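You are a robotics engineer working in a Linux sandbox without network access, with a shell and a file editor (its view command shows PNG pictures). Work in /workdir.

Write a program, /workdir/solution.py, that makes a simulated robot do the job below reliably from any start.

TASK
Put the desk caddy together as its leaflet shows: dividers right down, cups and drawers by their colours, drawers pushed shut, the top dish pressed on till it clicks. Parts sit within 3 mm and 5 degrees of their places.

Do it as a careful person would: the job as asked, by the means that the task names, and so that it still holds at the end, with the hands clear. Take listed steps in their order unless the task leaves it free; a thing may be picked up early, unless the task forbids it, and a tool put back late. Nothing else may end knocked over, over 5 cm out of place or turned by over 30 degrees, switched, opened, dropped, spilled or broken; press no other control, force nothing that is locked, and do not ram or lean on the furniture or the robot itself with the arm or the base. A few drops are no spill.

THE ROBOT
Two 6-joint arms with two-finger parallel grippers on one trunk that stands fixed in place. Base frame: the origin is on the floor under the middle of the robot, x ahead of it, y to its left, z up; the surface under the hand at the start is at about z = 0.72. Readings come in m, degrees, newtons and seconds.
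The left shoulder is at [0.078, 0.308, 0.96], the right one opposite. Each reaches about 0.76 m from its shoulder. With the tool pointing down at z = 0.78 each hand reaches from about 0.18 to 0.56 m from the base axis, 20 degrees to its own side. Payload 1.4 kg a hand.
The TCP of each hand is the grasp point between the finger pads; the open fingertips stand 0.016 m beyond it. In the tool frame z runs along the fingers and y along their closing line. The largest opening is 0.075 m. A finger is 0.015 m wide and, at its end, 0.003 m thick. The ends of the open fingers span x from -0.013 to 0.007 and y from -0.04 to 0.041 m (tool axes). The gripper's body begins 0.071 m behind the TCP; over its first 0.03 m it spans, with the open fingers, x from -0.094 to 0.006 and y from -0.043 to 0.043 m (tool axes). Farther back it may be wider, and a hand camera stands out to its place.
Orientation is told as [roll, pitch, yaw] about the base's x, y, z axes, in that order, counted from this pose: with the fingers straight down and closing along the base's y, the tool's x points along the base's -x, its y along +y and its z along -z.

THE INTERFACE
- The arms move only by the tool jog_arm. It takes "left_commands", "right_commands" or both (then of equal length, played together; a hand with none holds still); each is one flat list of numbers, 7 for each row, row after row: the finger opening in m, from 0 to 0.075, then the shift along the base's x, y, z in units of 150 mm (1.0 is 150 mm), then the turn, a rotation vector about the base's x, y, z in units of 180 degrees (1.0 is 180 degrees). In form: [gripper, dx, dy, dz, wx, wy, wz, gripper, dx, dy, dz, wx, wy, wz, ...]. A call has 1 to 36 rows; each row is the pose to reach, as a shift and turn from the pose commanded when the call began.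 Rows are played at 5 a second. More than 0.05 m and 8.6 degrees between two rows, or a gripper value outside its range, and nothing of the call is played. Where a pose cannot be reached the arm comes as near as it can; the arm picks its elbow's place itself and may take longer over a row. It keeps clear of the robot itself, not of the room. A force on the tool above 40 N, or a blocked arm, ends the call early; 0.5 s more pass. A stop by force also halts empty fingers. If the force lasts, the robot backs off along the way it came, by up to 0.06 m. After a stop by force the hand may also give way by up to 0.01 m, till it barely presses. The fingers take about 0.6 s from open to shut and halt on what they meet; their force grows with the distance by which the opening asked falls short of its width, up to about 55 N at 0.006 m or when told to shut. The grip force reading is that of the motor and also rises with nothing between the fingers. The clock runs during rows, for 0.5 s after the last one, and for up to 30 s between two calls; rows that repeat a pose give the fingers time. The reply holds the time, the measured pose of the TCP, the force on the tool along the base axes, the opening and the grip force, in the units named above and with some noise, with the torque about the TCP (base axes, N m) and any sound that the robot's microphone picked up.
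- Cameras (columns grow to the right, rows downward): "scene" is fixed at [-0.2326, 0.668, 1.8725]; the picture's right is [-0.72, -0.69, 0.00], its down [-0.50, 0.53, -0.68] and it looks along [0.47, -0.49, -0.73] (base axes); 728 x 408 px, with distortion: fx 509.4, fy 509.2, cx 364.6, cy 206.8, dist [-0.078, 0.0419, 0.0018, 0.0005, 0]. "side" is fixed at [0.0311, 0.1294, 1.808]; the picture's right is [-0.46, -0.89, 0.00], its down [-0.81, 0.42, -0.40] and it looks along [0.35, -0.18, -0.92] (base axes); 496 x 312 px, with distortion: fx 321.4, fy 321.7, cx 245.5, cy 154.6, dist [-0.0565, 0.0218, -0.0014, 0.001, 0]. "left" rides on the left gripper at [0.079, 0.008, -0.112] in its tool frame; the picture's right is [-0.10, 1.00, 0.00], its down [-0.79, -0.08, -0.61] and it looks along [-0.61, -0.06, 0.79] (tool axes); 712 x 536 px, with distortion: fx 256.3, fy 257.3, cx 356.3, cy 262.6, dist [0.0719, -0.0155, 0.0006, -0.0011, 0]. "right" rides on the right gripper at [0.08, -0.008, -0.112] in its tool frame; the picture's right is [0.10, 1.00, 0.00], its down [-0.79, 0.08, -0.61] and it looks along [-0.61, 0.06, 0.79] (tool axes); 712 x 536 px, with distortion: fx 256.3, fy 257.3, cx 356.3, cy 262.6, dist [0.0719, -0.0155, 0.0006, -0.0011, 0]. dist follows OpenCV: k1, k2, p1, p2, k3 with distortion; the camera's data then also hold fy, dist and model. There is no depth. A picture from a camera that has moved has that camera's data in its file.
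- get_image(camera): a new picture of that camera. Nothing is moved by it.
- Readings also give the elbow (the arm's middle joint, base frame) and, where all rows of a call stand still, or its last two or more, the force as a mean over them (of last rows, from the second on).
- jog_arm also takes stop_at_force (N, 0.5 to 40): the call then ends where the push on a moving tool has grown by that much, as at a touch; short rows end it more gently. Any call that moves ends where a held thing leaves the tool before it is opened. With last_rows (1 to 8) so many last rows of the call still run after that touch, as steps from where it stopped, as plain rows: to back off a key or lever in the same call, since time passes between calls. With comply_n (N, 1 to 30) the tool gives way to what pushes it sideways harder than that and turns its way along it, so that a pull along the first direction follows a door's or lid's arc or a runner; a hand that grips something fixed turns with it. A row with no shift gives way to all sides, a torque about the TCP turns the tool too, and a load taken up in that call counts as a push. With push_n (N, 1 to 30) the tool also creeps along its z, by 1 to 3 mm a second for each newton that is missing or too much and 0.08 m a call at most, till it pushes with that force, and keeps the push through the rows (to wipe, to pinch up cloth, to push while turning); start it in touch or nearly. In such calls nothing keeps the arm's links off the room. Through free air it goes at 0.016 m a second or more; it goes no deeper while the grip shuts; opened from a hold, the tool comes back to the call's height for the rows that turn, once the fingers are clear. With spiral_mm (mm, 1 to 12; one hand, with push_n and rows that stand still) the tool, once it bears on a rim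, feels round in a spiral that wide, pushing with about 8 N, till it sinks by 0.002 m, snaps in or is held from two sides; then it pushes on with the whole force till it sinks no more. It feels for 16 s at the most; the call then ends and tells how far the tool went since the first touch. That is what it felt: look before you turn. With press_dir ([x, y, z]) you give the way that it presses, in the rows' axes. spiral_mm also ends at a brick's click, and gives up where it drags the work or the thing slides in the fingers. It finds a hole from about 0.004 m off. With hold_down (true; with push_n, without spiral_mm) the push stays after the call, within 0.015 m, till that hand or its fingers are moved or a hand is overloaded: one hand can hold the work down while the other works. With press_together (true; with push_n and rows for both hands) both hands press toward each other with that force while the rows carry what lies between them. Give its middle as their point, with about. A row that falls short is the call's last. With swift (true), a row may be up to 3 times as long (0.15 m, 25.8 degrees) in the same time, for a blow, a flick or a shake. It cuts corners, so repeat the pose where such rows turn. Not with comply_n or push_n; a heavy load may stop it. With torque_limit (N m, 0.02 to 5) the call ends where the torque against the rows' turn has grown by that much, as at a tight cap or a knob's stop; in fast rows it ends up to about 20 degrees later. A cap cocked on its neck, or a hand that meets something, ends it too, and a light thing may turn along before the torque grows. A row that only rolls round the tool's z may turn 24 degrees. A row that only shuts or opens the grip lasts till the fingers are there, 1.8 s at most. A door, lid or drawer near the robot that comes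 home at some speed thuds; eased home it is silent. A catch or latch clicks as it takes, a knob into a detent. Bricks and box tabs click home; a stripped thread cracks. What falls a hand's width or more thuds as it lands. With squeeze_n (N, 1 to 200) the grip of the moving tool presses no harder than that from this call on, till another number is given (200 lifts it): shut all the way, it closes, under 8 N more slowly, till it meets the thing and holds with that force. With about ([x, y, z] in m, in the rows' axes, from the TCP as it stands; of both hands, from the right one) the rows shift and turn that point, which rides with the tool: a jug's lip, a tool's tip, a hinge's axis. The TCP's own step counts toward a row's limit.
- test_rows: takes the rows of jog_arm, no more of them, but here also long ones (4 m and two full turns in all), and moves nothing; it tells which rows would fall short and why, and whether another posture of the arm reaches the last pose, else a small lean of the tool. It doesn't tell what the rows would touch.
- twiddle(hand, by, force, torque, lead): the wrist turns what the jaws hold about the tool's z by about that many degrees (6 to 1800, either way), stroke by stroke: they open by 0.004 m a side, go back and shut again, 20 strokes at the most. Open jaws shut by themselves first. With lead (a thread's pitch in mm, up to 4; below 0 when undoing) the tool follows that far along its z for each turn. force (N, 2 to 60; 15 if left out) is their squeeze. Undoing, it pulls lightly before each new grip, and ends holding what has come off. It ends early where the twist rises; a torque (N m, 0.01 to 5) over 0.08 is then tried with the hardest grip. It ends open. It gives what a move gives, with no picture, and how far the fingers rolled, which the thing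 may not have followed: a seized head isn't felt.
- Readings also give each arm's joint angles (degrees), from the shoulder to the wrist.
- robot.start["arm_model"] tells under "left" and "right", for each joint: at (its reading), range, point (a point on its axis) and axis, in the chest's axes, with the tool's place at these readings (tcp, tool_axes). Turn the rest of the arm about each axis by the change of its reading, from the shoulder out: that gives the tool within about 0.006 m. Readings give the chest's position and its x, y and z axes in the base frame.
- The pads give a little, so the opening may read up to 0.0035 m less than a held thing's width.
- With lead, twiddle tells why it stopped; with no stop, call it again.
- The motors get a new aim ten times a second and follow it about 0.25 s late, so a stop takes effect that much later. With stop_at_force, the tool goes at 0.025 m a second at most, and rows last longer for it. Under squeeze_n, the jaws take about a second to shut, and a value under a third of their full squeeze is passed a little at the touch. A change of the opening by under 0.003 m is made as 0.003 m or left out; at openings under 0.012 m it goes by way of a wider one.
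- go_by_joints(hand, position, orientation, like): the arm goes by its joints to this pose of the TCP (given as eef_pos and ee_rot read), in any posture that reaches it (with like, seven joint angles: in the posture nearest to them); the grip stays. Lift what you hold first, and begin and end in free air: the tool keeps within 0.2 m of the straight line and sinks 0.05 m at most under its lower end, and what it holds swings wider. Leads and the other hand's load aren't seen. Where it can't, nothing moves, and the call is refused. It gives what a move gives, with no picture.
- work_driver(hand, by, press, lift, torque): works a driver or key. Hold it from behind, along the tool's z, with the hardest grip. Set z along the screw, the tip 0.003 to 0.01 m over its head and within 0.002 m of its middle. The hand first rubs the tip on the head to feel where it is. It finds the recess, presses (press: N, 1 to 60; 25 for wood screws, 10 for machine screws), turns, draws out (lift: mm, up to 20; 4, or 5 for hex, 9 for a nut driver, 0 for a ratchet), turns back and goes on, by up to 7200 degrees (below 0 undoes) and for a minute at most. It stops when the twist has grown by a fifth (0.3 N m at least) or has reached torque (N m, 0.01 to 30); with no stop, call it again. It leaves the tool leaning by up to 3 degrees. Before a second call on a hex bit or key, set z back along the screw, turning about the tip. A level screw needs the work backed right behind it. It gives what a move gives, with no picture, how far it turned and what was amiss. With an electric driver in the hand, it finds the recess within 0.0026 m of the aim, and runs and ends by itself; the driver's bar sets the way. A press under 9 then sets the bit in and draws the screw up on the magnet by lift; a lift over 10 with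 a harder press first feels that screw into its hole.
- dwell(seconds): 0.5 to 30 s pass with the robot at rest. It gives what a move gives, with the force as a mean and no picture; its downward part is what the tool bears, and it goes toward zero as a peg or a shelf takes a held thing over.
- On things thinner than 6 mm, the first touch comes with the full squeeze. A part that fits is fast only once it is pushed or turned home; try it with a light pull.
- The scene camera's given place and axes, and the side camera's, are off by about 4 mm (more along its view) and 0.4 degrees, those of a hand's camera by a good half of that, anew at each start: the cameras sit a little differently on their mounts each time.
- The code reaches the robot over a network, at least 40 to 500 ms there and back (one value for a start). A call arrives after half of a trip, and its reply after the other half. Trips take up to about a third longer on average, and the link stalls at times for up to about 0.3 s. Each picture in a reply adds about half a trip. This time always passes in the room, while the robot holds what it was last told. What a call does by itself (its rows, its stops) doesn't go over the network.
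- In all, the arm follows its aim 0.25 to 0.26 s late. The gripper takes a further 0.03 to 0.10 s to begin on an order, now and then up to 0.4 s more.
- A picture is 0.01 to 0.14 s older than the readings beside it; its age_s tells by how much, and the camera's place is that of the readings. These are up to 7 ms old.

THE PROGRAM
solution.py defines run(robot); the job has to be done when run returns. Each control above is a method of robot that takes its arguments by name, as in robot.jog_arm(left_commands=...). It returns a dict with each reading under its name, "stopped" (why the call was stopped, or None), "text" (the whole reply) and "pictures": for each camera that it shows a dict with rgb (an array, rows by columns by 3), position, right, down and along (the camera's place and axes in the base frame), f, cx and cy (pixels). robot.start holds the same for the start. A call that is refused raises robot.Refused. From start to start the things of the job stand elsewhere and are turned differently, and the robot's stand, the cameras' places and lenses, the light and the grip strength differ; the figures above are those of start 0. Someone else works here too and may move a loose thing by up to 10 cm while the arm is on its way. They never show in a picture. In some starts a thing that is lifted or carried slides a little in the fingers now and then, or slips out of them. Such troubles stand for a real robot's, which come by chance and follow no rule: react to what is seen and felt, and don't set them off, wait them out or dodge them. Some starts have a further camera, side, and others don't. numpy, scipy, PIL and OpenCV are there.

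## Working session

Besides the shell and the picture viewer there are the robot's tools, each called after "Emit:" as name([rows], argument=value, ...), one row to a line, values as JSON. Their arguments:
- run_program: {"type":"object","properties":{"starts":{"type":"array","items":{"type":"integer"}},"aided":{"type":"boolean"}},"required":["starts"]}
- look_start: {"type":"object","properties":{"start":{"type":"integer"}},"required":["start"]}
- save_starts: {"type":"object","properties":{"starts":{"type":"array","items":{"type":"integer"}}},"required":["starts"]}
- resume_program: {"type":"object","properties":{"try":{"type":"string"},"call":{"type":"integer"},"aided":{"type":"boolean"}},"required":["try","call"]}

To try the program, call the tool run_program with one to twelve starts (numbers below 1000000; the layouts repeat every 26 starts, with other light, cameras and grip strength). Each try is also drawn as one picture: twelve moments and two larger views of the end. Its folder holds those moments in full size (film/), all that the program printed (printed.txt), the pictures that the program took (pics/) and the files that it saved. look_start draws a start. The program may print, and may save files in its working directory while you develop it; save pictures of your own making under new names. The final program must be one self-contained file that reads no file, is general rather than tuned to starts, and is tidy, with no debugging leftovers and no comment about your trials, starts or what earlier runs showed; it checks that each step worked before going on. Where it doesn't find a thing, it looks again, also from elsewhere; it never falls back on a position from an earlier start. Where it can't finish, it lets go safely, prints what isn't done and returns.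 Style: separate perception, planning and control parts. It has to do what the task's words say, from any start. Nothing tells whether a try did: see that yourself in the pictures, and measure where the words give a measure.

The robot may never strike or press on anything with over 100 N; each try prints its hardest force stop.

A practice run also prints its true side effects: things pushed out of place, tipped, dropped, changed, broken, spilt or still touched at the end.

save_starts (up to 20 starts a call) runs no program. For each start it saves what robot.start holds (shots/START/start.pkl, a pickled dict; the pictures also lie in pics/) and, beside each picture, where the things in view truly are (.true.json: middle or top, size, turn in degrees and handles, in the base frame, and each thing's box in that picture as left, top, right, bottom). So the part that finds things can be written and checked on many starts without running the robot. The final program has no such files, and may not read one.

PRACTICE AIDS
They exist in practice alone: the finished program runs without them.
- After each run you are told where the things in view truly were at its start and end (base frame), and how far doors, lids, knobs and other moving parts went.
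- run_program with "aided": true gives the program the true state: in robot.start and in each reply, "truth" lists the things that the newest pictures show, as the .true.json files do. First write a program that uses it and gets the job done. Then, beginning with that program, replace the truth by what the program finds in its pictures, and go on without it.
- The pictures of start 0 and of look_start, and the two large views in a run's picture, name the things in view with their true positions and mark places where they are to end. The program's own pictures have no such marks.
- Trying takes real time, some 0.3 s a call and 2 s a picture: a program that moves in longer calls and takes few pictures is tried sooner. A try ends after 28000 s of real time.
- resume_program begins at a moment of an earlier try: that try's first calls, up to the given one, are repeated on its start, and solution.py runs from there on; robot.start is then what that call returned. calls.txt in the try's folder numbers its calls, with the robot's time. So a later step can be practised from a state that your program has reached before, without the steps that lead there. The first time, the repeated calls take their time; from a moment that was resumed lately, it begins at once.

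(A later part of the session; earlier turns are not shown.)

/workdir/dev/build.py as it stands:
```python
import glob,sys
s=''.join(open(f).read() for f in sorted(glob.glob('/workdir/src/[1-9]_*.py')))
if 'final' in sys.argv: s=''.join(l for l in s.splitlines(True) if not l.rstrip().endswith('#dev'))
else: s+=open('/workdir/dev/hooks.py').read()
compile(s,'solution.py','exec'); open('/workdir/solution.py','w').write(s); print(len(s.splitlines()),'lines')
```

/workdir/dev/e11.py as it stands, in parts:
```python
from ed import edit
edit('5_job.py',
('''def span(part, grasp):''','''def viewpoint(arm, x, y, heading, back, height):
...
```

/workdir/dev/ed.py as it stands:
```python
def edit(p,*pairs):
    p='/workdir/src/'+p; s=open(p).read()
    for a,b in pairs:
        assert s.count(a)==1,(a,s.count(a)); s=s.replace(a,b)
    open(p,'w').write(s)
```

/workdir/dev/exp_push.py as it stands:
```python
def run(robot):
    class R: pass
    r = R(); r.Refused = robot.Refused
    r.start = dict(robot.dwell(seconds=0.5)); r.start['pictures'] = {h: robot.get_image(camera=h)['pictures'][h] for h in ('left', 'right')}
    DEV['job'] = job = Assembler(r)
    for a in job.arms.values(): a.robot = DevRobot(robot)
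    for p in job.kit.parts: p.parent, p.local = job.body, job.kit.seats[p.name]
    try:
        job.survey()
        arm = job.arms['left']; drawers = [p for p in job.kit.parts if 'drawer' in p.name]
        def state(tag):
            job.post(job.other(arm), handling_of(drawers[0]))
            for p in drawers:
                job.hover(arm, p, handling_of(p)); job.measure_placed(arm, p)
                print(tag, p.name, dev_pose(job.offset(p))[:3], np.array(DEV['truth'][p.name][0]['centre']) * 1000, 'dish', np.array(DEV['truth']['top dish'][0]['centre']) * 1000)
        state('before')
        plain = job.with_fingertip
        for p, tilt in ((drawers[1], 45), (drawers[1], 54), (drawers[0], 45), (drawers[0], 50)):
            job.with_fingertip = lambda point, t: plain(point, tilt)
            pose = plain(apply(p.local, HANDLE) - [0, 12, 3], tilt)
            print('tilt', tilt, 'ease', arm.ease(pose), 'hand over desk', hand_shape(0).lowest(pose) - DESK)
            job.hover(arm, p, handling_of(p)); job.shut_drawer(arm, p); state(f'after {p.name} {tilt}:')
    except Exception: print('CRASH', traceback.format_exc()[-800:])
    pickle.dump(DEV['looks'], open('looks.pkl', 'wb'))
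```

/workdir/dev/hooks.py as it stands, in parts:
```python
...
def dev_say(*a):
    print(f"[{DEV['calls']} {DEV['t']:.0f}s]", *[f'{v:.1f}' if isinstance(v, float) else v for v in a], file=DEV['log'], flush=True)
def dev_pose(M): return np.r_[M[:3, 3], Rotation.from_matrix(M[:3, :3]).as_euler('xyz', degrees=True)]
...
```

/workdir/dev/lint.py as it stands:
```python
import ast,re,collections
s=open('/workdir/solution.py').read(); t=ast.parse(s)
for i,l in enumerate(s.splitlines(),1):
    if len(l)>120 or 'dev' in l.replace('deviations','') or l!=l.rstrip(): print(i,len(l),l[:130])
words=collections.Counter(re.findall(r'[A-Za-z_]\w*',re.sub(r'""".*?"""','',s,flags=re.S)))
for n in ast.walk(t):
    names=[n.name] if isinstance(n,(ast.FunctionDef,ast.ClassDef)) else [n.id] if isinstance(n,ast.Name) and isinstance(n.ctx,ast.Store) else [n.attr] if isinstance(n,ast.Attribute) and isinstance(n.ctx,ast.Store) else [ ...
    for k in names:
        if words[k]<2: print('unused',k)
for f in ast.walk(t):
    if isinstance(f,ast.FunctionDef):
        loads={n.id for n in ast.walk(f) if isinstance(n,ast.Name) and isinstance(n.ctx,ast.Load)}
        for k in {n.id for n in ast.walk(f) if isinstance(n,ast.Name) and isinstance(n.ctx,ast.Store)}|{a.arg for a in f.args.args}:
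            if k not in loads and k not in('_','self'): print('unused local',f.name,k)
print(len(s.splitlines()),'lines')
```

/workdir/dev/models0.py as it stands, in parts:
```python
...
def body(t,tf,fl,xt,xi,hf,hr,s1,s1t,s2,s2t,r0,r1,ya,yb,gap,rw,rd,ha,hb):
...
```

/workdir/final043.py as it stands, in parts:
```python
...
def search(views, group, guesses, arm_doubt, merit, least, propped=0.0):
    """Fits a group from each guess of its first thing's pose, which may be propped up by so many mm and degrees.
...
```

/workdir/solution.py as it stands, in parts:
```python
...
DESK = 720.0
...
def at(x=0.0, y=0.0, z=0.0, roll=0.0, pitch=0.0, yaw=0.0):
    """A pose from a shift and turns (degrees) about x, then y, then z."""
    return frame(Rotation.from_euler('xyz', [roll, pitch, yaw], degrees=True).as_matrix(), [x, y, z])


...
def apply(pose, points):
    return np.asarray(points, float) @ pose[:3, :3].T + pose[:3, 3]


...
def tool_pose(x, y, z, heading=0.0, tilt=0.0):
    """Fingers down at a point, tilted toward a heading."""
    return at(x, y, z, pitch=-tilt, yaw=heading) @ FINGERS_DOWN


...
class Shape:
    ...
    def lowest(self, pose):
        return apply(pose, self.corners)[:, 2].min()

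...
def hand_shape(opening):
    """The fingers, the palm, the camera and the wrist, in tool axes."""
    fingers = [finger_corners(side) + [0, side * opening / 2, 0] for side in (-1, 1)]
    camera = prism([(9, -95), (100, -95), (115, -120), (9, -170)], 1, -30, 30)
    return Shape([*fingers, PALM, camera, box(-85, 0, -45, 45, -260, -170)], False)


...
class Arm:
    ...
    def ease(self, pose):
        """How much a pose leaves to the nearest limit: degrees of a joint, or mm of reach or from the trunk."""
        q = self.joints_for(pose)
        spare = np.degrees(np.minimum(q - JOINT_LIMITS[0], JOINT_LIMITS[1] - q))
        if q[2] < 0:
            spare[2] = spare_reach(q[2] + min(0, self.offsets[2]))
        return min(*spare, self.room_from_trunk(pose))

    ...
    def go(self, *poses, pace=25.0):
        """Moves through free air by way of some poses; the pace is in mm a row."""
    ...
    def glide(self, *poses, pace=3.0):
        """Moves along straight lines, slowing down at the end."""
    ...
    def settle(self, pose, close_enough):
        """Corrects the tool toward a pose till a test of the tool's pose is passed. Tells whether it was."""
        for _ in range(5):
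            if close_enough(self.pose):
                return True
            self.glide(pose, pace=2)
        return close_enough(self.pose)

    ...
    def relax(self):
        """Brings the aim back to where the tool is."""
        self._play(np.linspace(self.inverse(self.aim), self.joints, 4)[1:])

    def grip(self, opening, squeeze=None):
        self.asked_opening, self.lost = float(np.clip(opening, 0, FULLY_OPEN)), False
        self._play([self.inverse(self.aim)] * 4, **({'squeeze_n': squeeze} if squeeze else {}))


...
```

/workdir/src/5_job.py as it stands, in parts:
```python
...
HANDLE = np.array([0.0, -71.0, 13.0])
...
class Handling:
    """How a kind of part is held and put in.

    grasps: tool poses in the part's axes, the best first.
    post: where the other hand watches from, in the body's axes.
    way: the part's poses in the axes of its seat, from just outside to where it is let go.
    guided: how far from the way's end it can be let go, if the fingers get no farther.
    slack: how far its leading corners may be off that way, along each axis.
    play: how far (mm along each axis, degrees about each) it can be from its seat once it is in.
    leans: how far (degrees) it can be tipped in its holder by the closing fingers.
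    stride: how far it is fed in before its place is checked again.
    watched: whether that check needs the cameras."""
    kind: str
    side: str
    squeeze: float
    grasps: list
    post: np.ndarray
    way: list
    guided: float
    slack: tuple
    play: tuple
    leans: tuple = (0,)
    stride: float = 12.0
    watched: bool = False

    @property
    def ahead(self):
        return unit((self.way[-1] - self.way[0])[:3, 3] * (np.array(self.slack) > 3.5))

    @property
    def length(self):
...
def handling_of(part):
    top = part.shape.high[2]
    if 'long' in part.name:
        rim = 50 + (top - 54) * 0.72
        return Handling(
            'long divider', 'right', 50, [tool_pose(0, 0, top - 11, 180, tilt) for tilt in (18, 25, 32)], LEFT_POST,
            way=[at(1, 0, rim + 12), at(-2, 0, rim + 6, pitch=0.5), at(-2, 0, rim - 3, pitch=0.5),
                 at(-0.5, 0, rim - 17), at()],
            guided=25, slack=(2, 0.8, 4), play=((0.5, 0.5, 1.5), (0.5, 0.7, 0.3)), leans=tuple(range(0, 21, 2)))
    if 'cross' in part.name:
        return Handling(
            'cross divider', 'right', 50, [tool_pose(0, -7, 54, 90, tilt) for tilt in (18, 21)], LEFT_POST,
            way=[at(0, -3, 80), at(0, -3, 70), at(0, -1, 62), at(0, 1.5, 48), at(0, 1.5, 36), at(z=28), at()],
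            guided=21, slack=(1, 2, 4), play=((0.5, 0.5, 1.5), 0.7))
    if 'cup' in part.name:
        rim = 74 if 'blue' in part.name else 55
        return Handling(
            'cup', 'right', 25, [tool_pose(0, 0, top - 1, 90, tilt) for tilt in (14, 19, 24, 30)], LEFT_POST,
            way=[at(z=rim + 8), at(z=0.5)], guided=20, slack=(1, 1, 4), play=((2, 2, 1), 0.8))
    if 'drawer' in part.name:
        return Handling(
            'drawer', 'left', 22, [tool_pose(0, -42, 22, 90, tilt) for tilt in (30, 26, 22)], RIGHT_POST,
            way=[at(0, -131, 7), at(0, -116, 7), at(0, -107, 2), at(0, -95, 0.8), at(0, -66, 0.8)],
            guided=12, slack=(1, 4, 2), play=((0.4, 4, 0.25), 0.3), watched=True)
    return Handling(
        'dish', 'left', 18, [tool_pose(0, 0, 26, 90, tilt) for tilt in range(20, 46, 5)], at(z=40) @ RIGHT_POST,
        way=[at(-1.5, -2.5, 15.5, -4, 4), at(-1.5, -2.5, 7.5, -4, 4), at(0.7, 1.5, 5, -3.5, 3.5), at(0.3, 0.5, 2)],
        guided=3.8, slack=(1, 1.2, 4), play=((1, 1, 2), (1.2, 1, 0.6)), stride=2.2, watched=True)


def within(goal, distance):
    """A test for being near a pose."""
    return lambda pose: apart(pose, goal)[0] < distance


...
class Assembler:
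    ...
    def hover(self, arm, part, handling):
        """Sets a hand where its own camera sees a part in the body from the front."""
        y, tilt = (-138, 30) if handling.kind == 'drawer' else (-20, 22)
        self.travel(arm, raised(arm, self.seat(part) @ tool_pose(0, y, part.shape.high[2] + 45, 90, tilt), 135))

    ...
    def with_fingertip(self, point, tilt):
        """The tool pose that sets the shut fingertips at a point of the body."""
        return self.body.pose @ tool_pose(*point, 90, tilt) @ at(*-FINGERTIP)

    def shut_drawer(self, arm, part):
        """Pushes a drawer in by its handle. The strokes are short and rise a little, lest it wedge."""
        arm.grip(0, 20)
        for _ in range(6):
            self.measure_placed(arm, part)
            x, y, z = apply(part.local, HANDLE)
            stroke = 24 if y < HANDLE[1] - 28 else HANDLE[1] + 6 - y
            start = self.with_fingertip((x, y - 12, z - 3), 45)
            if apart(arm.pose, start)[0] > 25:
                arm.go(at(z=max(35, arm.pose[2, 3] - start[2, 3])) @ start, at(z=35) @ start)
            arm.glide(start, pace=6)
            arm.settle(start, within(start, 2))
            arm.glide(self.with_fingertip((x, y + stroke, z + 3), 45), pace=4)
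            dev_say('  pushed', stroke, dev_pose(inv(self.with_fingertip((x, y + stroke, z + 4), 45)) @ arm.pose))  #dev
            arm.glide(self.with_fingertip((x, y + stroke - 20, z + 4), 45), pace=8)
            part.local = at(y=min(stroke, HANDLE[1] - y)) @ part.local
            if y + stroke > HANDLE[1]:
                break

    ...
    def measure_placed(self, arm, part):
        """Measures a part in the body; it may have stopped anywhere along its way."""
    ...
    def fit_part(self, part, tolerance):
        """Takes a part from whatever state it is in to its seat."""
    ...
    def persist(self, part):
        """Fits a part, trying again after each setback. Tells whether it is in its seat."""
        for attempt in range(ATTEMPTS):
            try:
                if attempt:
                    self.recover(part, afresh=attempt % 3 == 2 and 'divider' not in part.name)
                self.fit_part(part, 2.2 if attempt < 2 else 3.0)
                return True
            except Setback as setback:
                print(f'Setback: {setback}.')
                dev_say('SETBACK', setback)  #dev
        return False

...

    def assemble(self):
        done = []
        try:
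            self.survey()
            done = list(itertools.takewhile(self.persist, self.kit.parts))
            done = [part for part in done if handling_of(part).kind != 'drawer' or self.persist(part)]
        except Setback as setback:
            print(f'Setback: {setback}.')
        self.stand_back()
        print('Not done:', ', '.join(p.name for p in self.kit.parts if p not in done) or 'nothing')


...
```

Emit:
resume_program(try="043_start114", call=683, aided=true)

```text
start 114: the program ran to its end; ended at 1397 s after 129 calls; force stops 0; side effects: none; picture: runs/044_start114/film.png
truly, at the start (base frame, m): caddy body middle [0.522, -0.018, 0.77], turned -87.0 degrees; low long divider middle [0.59, -0.277, 0.751], turned -80.0 degrees; tall long divider middle [0.64, -0.268, 0.759], turned -80.0 degrees; sloped cross divider middle [0.494, -0.257, 0.762], turned -80.0 degrees; sloped cross divider middle [0.505, -0.326, 0.762], turned -80.0 degrees; blue pen cup middle [0.384, -0.266, 0.773], turned -80.0 degrees; pink clip cup middle [0.399, -0.354, 0.761], turned -80.0 degrees; red caddy drawer middle [0.39, 0.276, 0.737], turned -92.0 degrees; yellow caddy drawer middle [0.387, 0.19, 0.737], turned -92.0 degrees; green caddy drawer middle [0.545, 0.27, 0.737], turned -92.0 degrees; caddy top dish middle [0.545, 0.184, 0.735], turned -92.0 degrees; caddy drawers tray middle [0.464, 0.23, 0.725], turned -92.0 degrees; packet of large gloves middle [0.611, 0.442, 0.723], its own corners [[0.498, 0.349, 0.721], [0.613, 0.355, 0.72], [0.613, 0.53, 0.72], [0.499, 0.534, 0.726]], 75% lying open; caddy dividers tray middle [0.511, -0.29, 0.729], turned -80.0 degrees; loose stack of plastic gloves middle [0.584, -0.548, 0.723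], its own corners [[0.527, -0.481, 0.722], [0.524, -0.614, 0.723], [0.664, -0.604, 0.723], [0.644, -0.473, 0.722]], 100% lying open
truly, at the end (base frame, m): caddy body middle [0.51, -0.033, 0.77], turned -91.0 degrees; low long divider middle [0.49, -0.061, 0.751], turned -91.0 degrees; tall long divider middle [0.528, -0.061, 0.759], turned -91.0 degrees; sloped cross divider middle [0.51, -0.031, 0.762], turned -91.0 degrees; sloped cross divider middle [0.508, -0.091, 0.762], turned -91.0 degrees; blue pen cup middle [0.547, -0.063, 0.773], turned -92.0 degrees; pink clip cup middle [0.47, -0.06, 0.761], turned 89.0 degrees; red caddy drawer middle [0.504, 0.057, 0.737], turned -91.0 degrees; yellow caddy drawer middle [0.505, 0.057, 0.767], turned -91.0 degrees; green caddy drawer middle [0.505, 0.057, 0.797], turned -91.0 degrees; caddy top dish middle [0.512, 0.057, 0.825], turned -92.0 degrees; caddy drawers tray middle [0.465, 0.23, 0.725], turned -92.0 degrees; caddy dividers tray middle [0.498, -0.291, 0.729], turned -80.0 degrees
truly, parts that move: upper organiser drawer slides from 0 (shut) to 145 (open) mm: 0 at the start, 0 to 0 on the way, 0 at the end; lower organiser drawer slides from 0 (shut) to 145 (open) mm: 0 at the start, 0 to 0 on the way, 0 at the end
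before red drawer [ 0.1 -0.7  0.1] [503.  57. 737.] dish [512.  57. 825.]
before yellow drawer [-0.1 -1.9  0.3] [502.  58. 767.] dish [512.  57. 825.]
before green drawer [-0.  -0.3  0. ] [503.  57. 797.] dish [512.  57. 825.]
tilt 45 ease 55.11878632104894 hand over desk 36.19085859168683
after yellow drawer 45: red drawer [ 0.1 -0.7  0.1] [503.  57. 737.] dish [512.  57. 825.]
after yellow drawer 45: yellow drawer [-0.1 -2.4  0.1] [502.  58. 767.] dish [512.  57. 825.]
after yellow drawer 45: green drawer [-0.1  0.1  0.1] [505.  57. 797.] dish [512.  57. 825.]
tilt 54 ease 47.7417076552373 hand over desk 26.956474250816996
after yellow drawer 54: red drawer [ 0.1 -0.9  0.1] [503.  57. 737.] dish [512.  57. 825.]
after yellow drawer 54: yellow drawer [-0.1 -0.9  0.2] [503.  58. 767.] dish [512.  57. 825.]
after yellow drawer 54: green drawer [-0.1  0.2  0. ] [505.  57. 797.] dish [512.  57. 825.]
tilt 45 ease 55.148291889172036 hand over desk 5.678849727509146
after red drawer 45: red drawer [ 0.1 -1.   0.1] [504.  57. 737.] dish [512.  57. 825.]
after red drawer 45: yellow drawer [ 0.1 -0.2  0.2] [505.  57. 767.] dish [512.  57. 825.]
after red drawer 45: green drawer [-0.   0.1  0. ] [505.  57. 797.] dish [512.  57. 825.]
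tilt 50 ease 51.205944204443355 hand over desk 5.000440639648218
after red drawer 50: red drawer [ 0.1 -0.8  0.2] [504.  57. 737.] dish [512.  57. 825.]
after red drawer 50: yellow drawer [ 0.1 -0.3  0.2] [505.  57. 767.] dish [512.  57. 825.]
after red drawer 50: green drawer [-0.1  0.2  0.1] [505.  57. 797.] dish [512.  57. 825.]
```

```bash
cd /workdir; cp final043.py solution.py
```

```text
(no output)
```

```bash
cd /workdir; grep -E "pushed" runs/044_start114/dev.txt; grep -h "pushed" runs/042_start9[6-9]/dev.txt | awk '$4!="24"' | head -14; python3 - <<'EOF'
import cv2, numpy as np
d='runs/043_start114/pics/'
ims=[]
for n in [657,665,671,748]:
    im=cv2.imread(d+f'{n}_right.png'); c=im[130:400,280:480]
    c=(255*(c/255.)**0.45).astype(np.uint8); c=cv2.resize(c,None,fx=1.9,fy=1.9,interpolation=cv2.INTER_CUBIC); cv2.putText(c,str(n),(5,20),0,.7,(0,255,255),2); ims.append(c)
cv2.imwrite('view/a.png',np.hstack(ims))
EOF
python3 - <<'EOF'
import glob,re,numpy as np
for cup in('blue','pink'):
    R=[]
    for d in sorted(glob.glob('/workdir/runs/042_*')+glob.glob('/workdir/runs/038_*')+glob.glob('/workdir/runs/032_*')):
        L=open(d+'/dev.txt').read().split('\n')
        k=[i for i,l in enumerate(L) if f'SEATED? {cup}' in l]
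        if not k: continue
        m=re.search(r'\| \[([^\]]*)\] true \[([^\]]*)\]',L[k[-1]-1])
        b=[l for l in L[:k[-1]] if 'bottom' in l][-1]
        if m: R.append(np.r_[np.array(re.search(r'bottom \[([^\]]*)',b)[1].split(),float)[:2],np.array(m[1].split(),float)[:2],np.array(m[2].split(),float)[:2]])
    R=np.array(R); print(cup,'held / measured / true: mean',R.mean(0).round(2),'sd',R.std(0).round(2))
EOF
```

```text
[61 1319s]   pushed 8.6 [ 3.8 -0.2 -0.6 -0.1  0.6  0.3]
[80 1342s]   pushed 6.9 [ 3.1 -0.6 -0.3  0.1  0.1 -0. ]
[98 1364s]   pushed 6.8 [ 5.   0.1 -0.5 -0.1  0.4  0.3]
[116 1387s]   pushed 6.8 [ 4.8  0.9 -0.2  0.2  0.3  0.5]
[338 563s]   pushed 29.4 [ 9.1  1.3 -1.8  0.1  1.1  0.5]
[400 648s]   pushed 19.0 [ 8.9  0.5 -0.5 -0.1  1.1  0.6]
[462 737s]   pushed 19.9 [10.5  1.6 -0.2 -0.3  1.4  0.8]
[405 650s]   pushed 19.2 [ 2.9 -0.3 -0.8  0.1  0.2  0.1]
[494 802s]   pushed 17.2 [ 9.6  1.1 -1.2  0.   1.3  0.8]
[559 891s]   pushed 18.1 [11.1  0.4 -0.3 -0.2  1.3  0.9]
[370 598s]   pushed 25.6 [ 2.5 -0.6 -1.3 -0.3 -0.1  0.1]
[435 686s]   pushed 24.1 [ 7.   0.9 -0.4  0.   0.9  0.5]
[497 771s]   pushed 24.2 [8.1 0.9 0.2 0.  1.  0.6]
[329 594s]   pushed 29.1 [ 1.5 -1.6 -1.9  0.1  0.3  0.4]
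[388 679s]   pushed 23.5 [ 3.3 -0.4 -1.7 -0.1  0.2  0.2]
[448 770s]   pushed 21.0 [ 5.7  0.4 -1.7 -0.1  0.9  0.8]
blue held / measured / true: mean [-0.14  0.31 -0.18 -0.29  0.28 -1.08] sd [0.63 0.77 0.85 0.69 1.07 0.99]
pink held / measured / true: mean [ 0.11 -0.05  0.23  0.2   0.54  0.19] sd [0.45 0.71 0.58 0.63 0.79 0.76]
```

View /workdir/view/a.png

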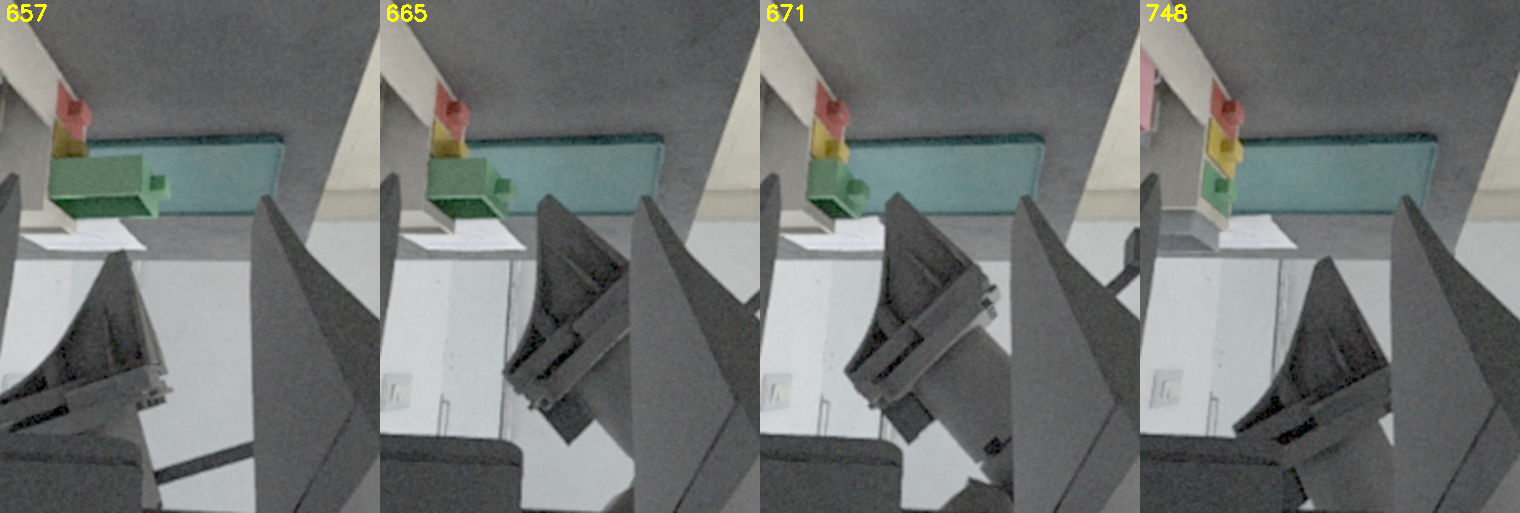

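```bash
cd /workdir/dev; cat > /tmp/e.py <<'EOF'
from ed import edit
edit('5_job.py',
("""    leans: how far (degrees) it can be tipped in its holder by the closing fingers.
""", """    snug: how near its seat it has to be measured, or it is seated once more.
    leans: how far (degrees) it can be tipped in its holder by the closing fingers.
"""),
("""    play: tuple
    leans""", """    play: tuple
    snug: float = 2.2
    leans"""),
("""        rim = 74 if 'blue' in part.name else 55
""", """        rim, rearward = (74, 0.6) if 'blue' in part.name else (55, 0)
"""),
("way=[at(z=rim + 8), at(z=0.5)], guided", "way=[at(z=rim + 8), at(-0.3, rearward, 0.5)], guided"),
("play=((0.4, 4, 0.25), 0.3), watched=True)", "play=((0.4, 4, 0.25), 0.3), snug=1.4, watched=True)"),
("""    def shut_drawer(self, arm, part):
        \"\"\"Pushes a drawer in by its handle. The strokes are short and rise a little, lest it wedge.\"\"\"
        arm.grip(0, 20)
        for _ in range(6):
            self.measure_placed(arm, part)
            x, y, z = apply(part.local, HANDLE)
            stroke = 24 if y < HANDLE[1] - 28 else HANDLE[1] + 6 - y
            start = self.with_fingertip((x, y - 12, z - 3), 45)
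""", """    def way_to_push(self, arm, part):
        \"\"\"The fingers' tilt and how far past shut they aim. They lie flat to pass under a higher drawer's handle.\"\"\"
        if all(p.parent is not self.body for p in self.kit.parts[self.kit.parts.index(part) + 1:]):
            return 45, 6
        poses = {tilt: self.with_fingertip(apply(part.local, HANDLE - [0, 12, 3]), tilt) for tilt in (50, 55, 60)}
        clear = [tilt for tilt, pose in poses.items() if hand_shape(0).lowest(pose) > DESK + 3 and arm.ease(pose) > 5]
        return max(clear, default=45), 9

    def shut_drawer(self, arm, part):
        \"\"\"Pushes a drawer in by its handle. The strokes are short and rise a little, lest it wedge.\"\"\"
        arm.grip(0, 20)
        tilt, beyond = self.way_to_push(arm, part)
        for _ in range(6):
            self.measure_placed(arm, part)
            x, y, z = apply(part.local, HANDLE)
            stroke = 24 if y < HANDLE[1] - 28 else HANDLE[1] + beyond - y
            start = self.with_fingertip((x, y - 12, z - 3), tilt)
"""),
("(x, y + stroke, z + 3), 45), pace=4)", "(x, y + stroke, z + 3), tilt), pace=4)"),
("dev_say('  pushed', stroke, dev_pose(inv(self.with_fingertip((x, y + stroke, z + 4), 45))", "dev_say('  pushed', tilt, stroke, dev_pose(inv(self.with_fingertip((x, y + stroke, z + 4), tilt))"),
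("(x, y + stroke - 20, z + 4), 45), pace=8)", "(x, y + stroke - 20, z + 4), tilt), pace=8)"),
("self.fit_part(part, 2.2 if attempt < 2 else 3.0)", "self.fit_part(part, handling_of(part).snug if attempt < 2 else 3.0)"),
("""    def assemble(self):
        done = []
""", """    def assemble(self):
        \"\"\"Fits the parts in order. Later work can jolt a drawer out, so these are checked again from the top down.\"\"\"
        done = []
"""),
("done = [part for part in done if handling_of", "done = [part for part in reversed(done) if handling_of"),
)
EOF
PYTHONPATH=. python3 /tmp/e.py; diff ../src_bak042/5_job.py ../src/5_job.py | grep -c '^>' 
python3 - <<'EOF'
s=open('/workdir/dev/exp_push.py').read()
a=s.index("        plain = job.with_fingertip"); b=s.index("    except Exception")
s=s[:a]+'''        for p in reversed(drawers): print(p.name, job.persist(p))
        state('after')
        for p in (drawers[0], drawers[1]):
            arm.grip(34); g = job.body.pose @ tool_pose(*apply(p.local, HANDLE + [0, -7, 9]), 90, 45)
            job.hover(arm, p, handling_of(p)); arm.go(at(z=40) @ g @ at(0, 0, -12), g @ at(0, 0, -12)); arm.glide(g); arm.settle(g, within(g, 1.5)); arm.grip(0, 10)
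            arm.glide(job.body.pose @ at(y=-7) @ inv(job.body.pose) @ arm.pose); arm.relax(); arm.grip(34); arm.glide(at(x=-20, z=5) @ arm.pose)
            state('pulled ' + p.name)
            for q in reversed(drawers): print(q.name, job.persist(q))
            state('after')
'''+s[b:]
open('/workdir/dev/exp_push2.py','w').write(s)
EOF
python3 build.py final; python3 lint.py; cp ../solution.py ../final045.py; python3 build.py; cat exp_push2.py >> ../solution.py; python3 -m py_compile ../solution.py
```

```text
22
1764 lines
unused run
unused __len__
1764 lines
1848 lines
```

Emit:
resume_program(try="043_start114", call=683, aided=true)

```text
start 114: the program ran to its end; ended at 1491 s after 202 calls; force stops 0; side effects: none; picture: runs/045_start114/film.png
truly, at the start (base frame, m): caddy body middle [0.522, -0.018, 0.77], turned -87.0 degrees; low long divider middle [0.59, -0.277, 0.751], turned -80.0 degrees; tall long divider middle [0.64, -0.268, 0.759], turned -80.0 degrees; sloped cross divider middle [0.494, -0.257, 0.762], turned -80.0 degrees; sloped cross divider middle [0.505, -0.326, 0.762], turned -80.0 degrees; blue pen cup middle [0.384, -0.266, 0.773], turned -80.0 degrees; pink clip cup middle [0.399, -0.354, 0.761], turned -80.0 degrees; red caddy drawer middle [0.39, 0.276, 0.737], turned -92.0 degrees; yellow caddy drawer middle [0.387, 0.19, 0.737], turned -92.0 degrees; green caddy drawer middle [0.545, 0.27, 0.737], turned -92.0 degrees; caddy top dish middle [0.545, 0.184, 0.735], turned -92.0 degrees; caddy drawers tray middle [0.464, 0.23, 0.725], turned -92.0 degrees; packet of large gloves middle [0.611, 0.442, 0.723], its own corners [[0.498, 0.349, 0.721], [0.613, 0.355, 0.72], [0.613, 0.53, 0.72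], [0.499, 0.534, 0.726]], 75% lying open; caddy dividers tray middle [0.511, -0.29, 0.729], turned -80.0 degrees; loose stack of plastic gloves middle [0.584, -0.548, 0.723], its own corners [[0.527, -0.481, 0.722], [0.524, -0.614, 0.723], [0.664, -0.604, 0.723], [0.644, -0.473, 0.722]], 100% lying open
truly, at the end (base frame, m): caddy body middle [0.521, -0.036, 0.77], turned -94.0 degrees; low long divider middle [0.499, -0.063, 0.751], turned -94.0 degrees; tall long divider middle [0.537, -0.065, 0.759], turned -94.0 degrees; sloped cross divider middle [0.52, -0.035, 0.762], turned -94.0 degrees; sloped cross divider middle [0.516, -0.094, 0.762], turned -94.0 degrees; blue pen cup middle [0.556, -0.068, 0.773], turned -95.0 degrees; pink clip cup middle [0.479, -0.06, 0.761], turned 86.0 degrees; red caddy drawer middle [0.52, 0.055, 0.737], turned -94.0 degrees; yellow caddy drawer middle [0.52, 0.054, 0.767], turned -94.0 degrees; green caddy drawer middle [0.52, 0.054, 0.797], turned -94.0 degrees; caddy top dish middle [0.527, 0.054, 0.825], turned -95.0 degrees; caddy drawers tray middle [0.465, 0.23, 0.725], turned -92.0 degrees; caddy dividers tray middle [0.498, -0.291, 0.729], turned -80.0 degrees
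truly, parts that move: upper organiser drawer slides from 0 (shut) to 145 (open) mm: 0 at the start, 0 to 0 on the way, 0 at the end; lower organiser drawer slides from 0 (shut) to 145 (open) mm: 0 at the start, 0 to 0 on the way, 0 at the end
before red drawer [ 0.1 -0.6  0.1] [503.  57. 737.] dish [512.  57. 825.]
before yellow drawer [-0.1 -2.7  0.2] [502.  58. 767.] dish [512.  57. 825.]
before green drawer [-0.  -0.4  0. ] [503.  57. 797.] dish [512.  57. 825.]
green drawer True
yellow drawer True
red drawer True
after red drawer [ 0.1 -0.9  0.1] [504.  57. 737.] dish [512.  57. 825.]
after yellow drawer [ 0.  -0.6  0.2] [505.  58. 767.] dish [512.  57. 825.]
after green drawer [-0.   0.1  0. ] [505.  57. 797.] dish [512.  57. 825.]
pulled red drawer red drawer [ 0.1 -1.1  0.1] [499.  57. 737.] dish [512.  56. 825.]
pulled red drawer yellow drawer [-0.1 -5.5 -0. ] [500.  57. 767.] dish [512.  56. 825.]
pulled red drawer green drawer [-0.1  0.5  0.1] [505.  57. 797.] dish [512.  56. 825.]
green drawer True
yellow drawer True
red drawer True
after red drawer [-0.  -0.   0.1] [512.  56. 737.] dish [519.  55. 825.]
after yellow drawer [-0.3 -0.1  0.2] [512.  56. 767.] dish [519.  55. 825.]
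after green drawer [-0.   0.1  0.1] [512.  56. 797.] dish [519.  55. 825.]
pulled yellow drawer red drawer [-0.   0.1  0.1] [512.  56. 737.] dish [519.  55. 825.]
pulled yellow drawer yellow drawer [-0.1 -4.4 -0. ] [508.  56. 767.] dish [519.  55. 825.]
pulled yellow drawer green drawer [-0.2 -4.5 -0. ] [508.  56. 797.] dish [519.  55. 825.]
green drawer True
yellow drawer True
red drawer True
after red drawer [0.1 0.  0.1] [520.  55. 737.] dish [527.  54. 825.]
after yellow drawer [-0.1 -0.   0.2] [520.  54. 767.] dish [527.  54. 825.]
after green drawer [-0.1  0.1  0.1] [520.  54. 797.] dish [527.  54. 825.]
```

```bash
cd /workdir; cp final043.py solution.py; grep -hE "pushed|SEATED|SETBACK" runs/045_start114/dev.txt
```

```text
[57 1310s] SEATED? green drawer 0.2 0.1 true [ 0.1 -1.6  0.2] yaw 0 tilt 0
[60 1312s] SEATED? yellow drawer 2.5 0.2 true [-0.8 -2.6  0.2] yaw 0 tilt 0
[67 1324s]   pushed 60 11.8 [ 3.2 -0.2 -1.3 -0.1  0.2  0.4]
[71 1328s] SEATED? yellow drawer 0.6 0.5 true [-0.9  0.4  0.2] yaw 0 tilt 0
[74 1331s] SEATED? red drawer 1.0 0.2 true [ 0.1 -0.6  0.2] yaw 0 tilt 0
[106 1371s] SEATED? green drawer 0.5 0.2 true [-0.9 -0.6  0.2] yaw 0 tilt 0
[109 1374s] SEATED? yellow drawer 5.4 0.1 true [-0.8 -5.6  0.2] yaw 0 tilt 0
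[115 1386s]   pushed 60 14.4 [ 4.1 -0.5 -0.8  0.3  0.3  0.4]
[119 1390s] SEATED? yellow drawer 0.2 0.2 true [ 0.2 -0.1  0.2] yaw 0 tilt 0
[122 1393s] SEATED? red drawer 6.5 0.2 true [-0.6 -7.2  0.2] yaw 0 tilt 0
[129 1405s]   pushed 50 15.5 [ 6.2 -0.4 -2.   0.   0.6  0.5]
[133 1409s] SEATED? red drawer 0.2 0.2 true [-0.7 -0.8  0.2] yaw 0 tilt 0
[163 1446s] SEATED? green drawer 4.8 0.1 true [-0.7 -3.2  0.2] yaw -1 tilt 0
[170 1458s]   pushed 60 13.7 [ 4.4 -0.1 -1.4 -0.   0.3  0.3]
[174 1463s] SEATED? green drawer 0.5 0.2 true [0.2 0.3 0.2] yaw 0 tilt 0
[177 1466s] SEATED? yellow drawer 4.4 0.1 true [-0.5 -4.8  0.2] yaw 0 tilt 0
[183 1475s]   pushed 60 13.4 [ 3.4 -0.5 -1.2  0.1  0.5  0.4]
[187 1480s] SEATED? yellow drawer 0.2 0.4 true [ 0.3 -0.3  0.2] yaw 0 tilt 0
[190 1483s] SEATED? red drawer 0.2 0.2 true [-0.7 -0.3  0.2] yaw 0 tilt 0
```

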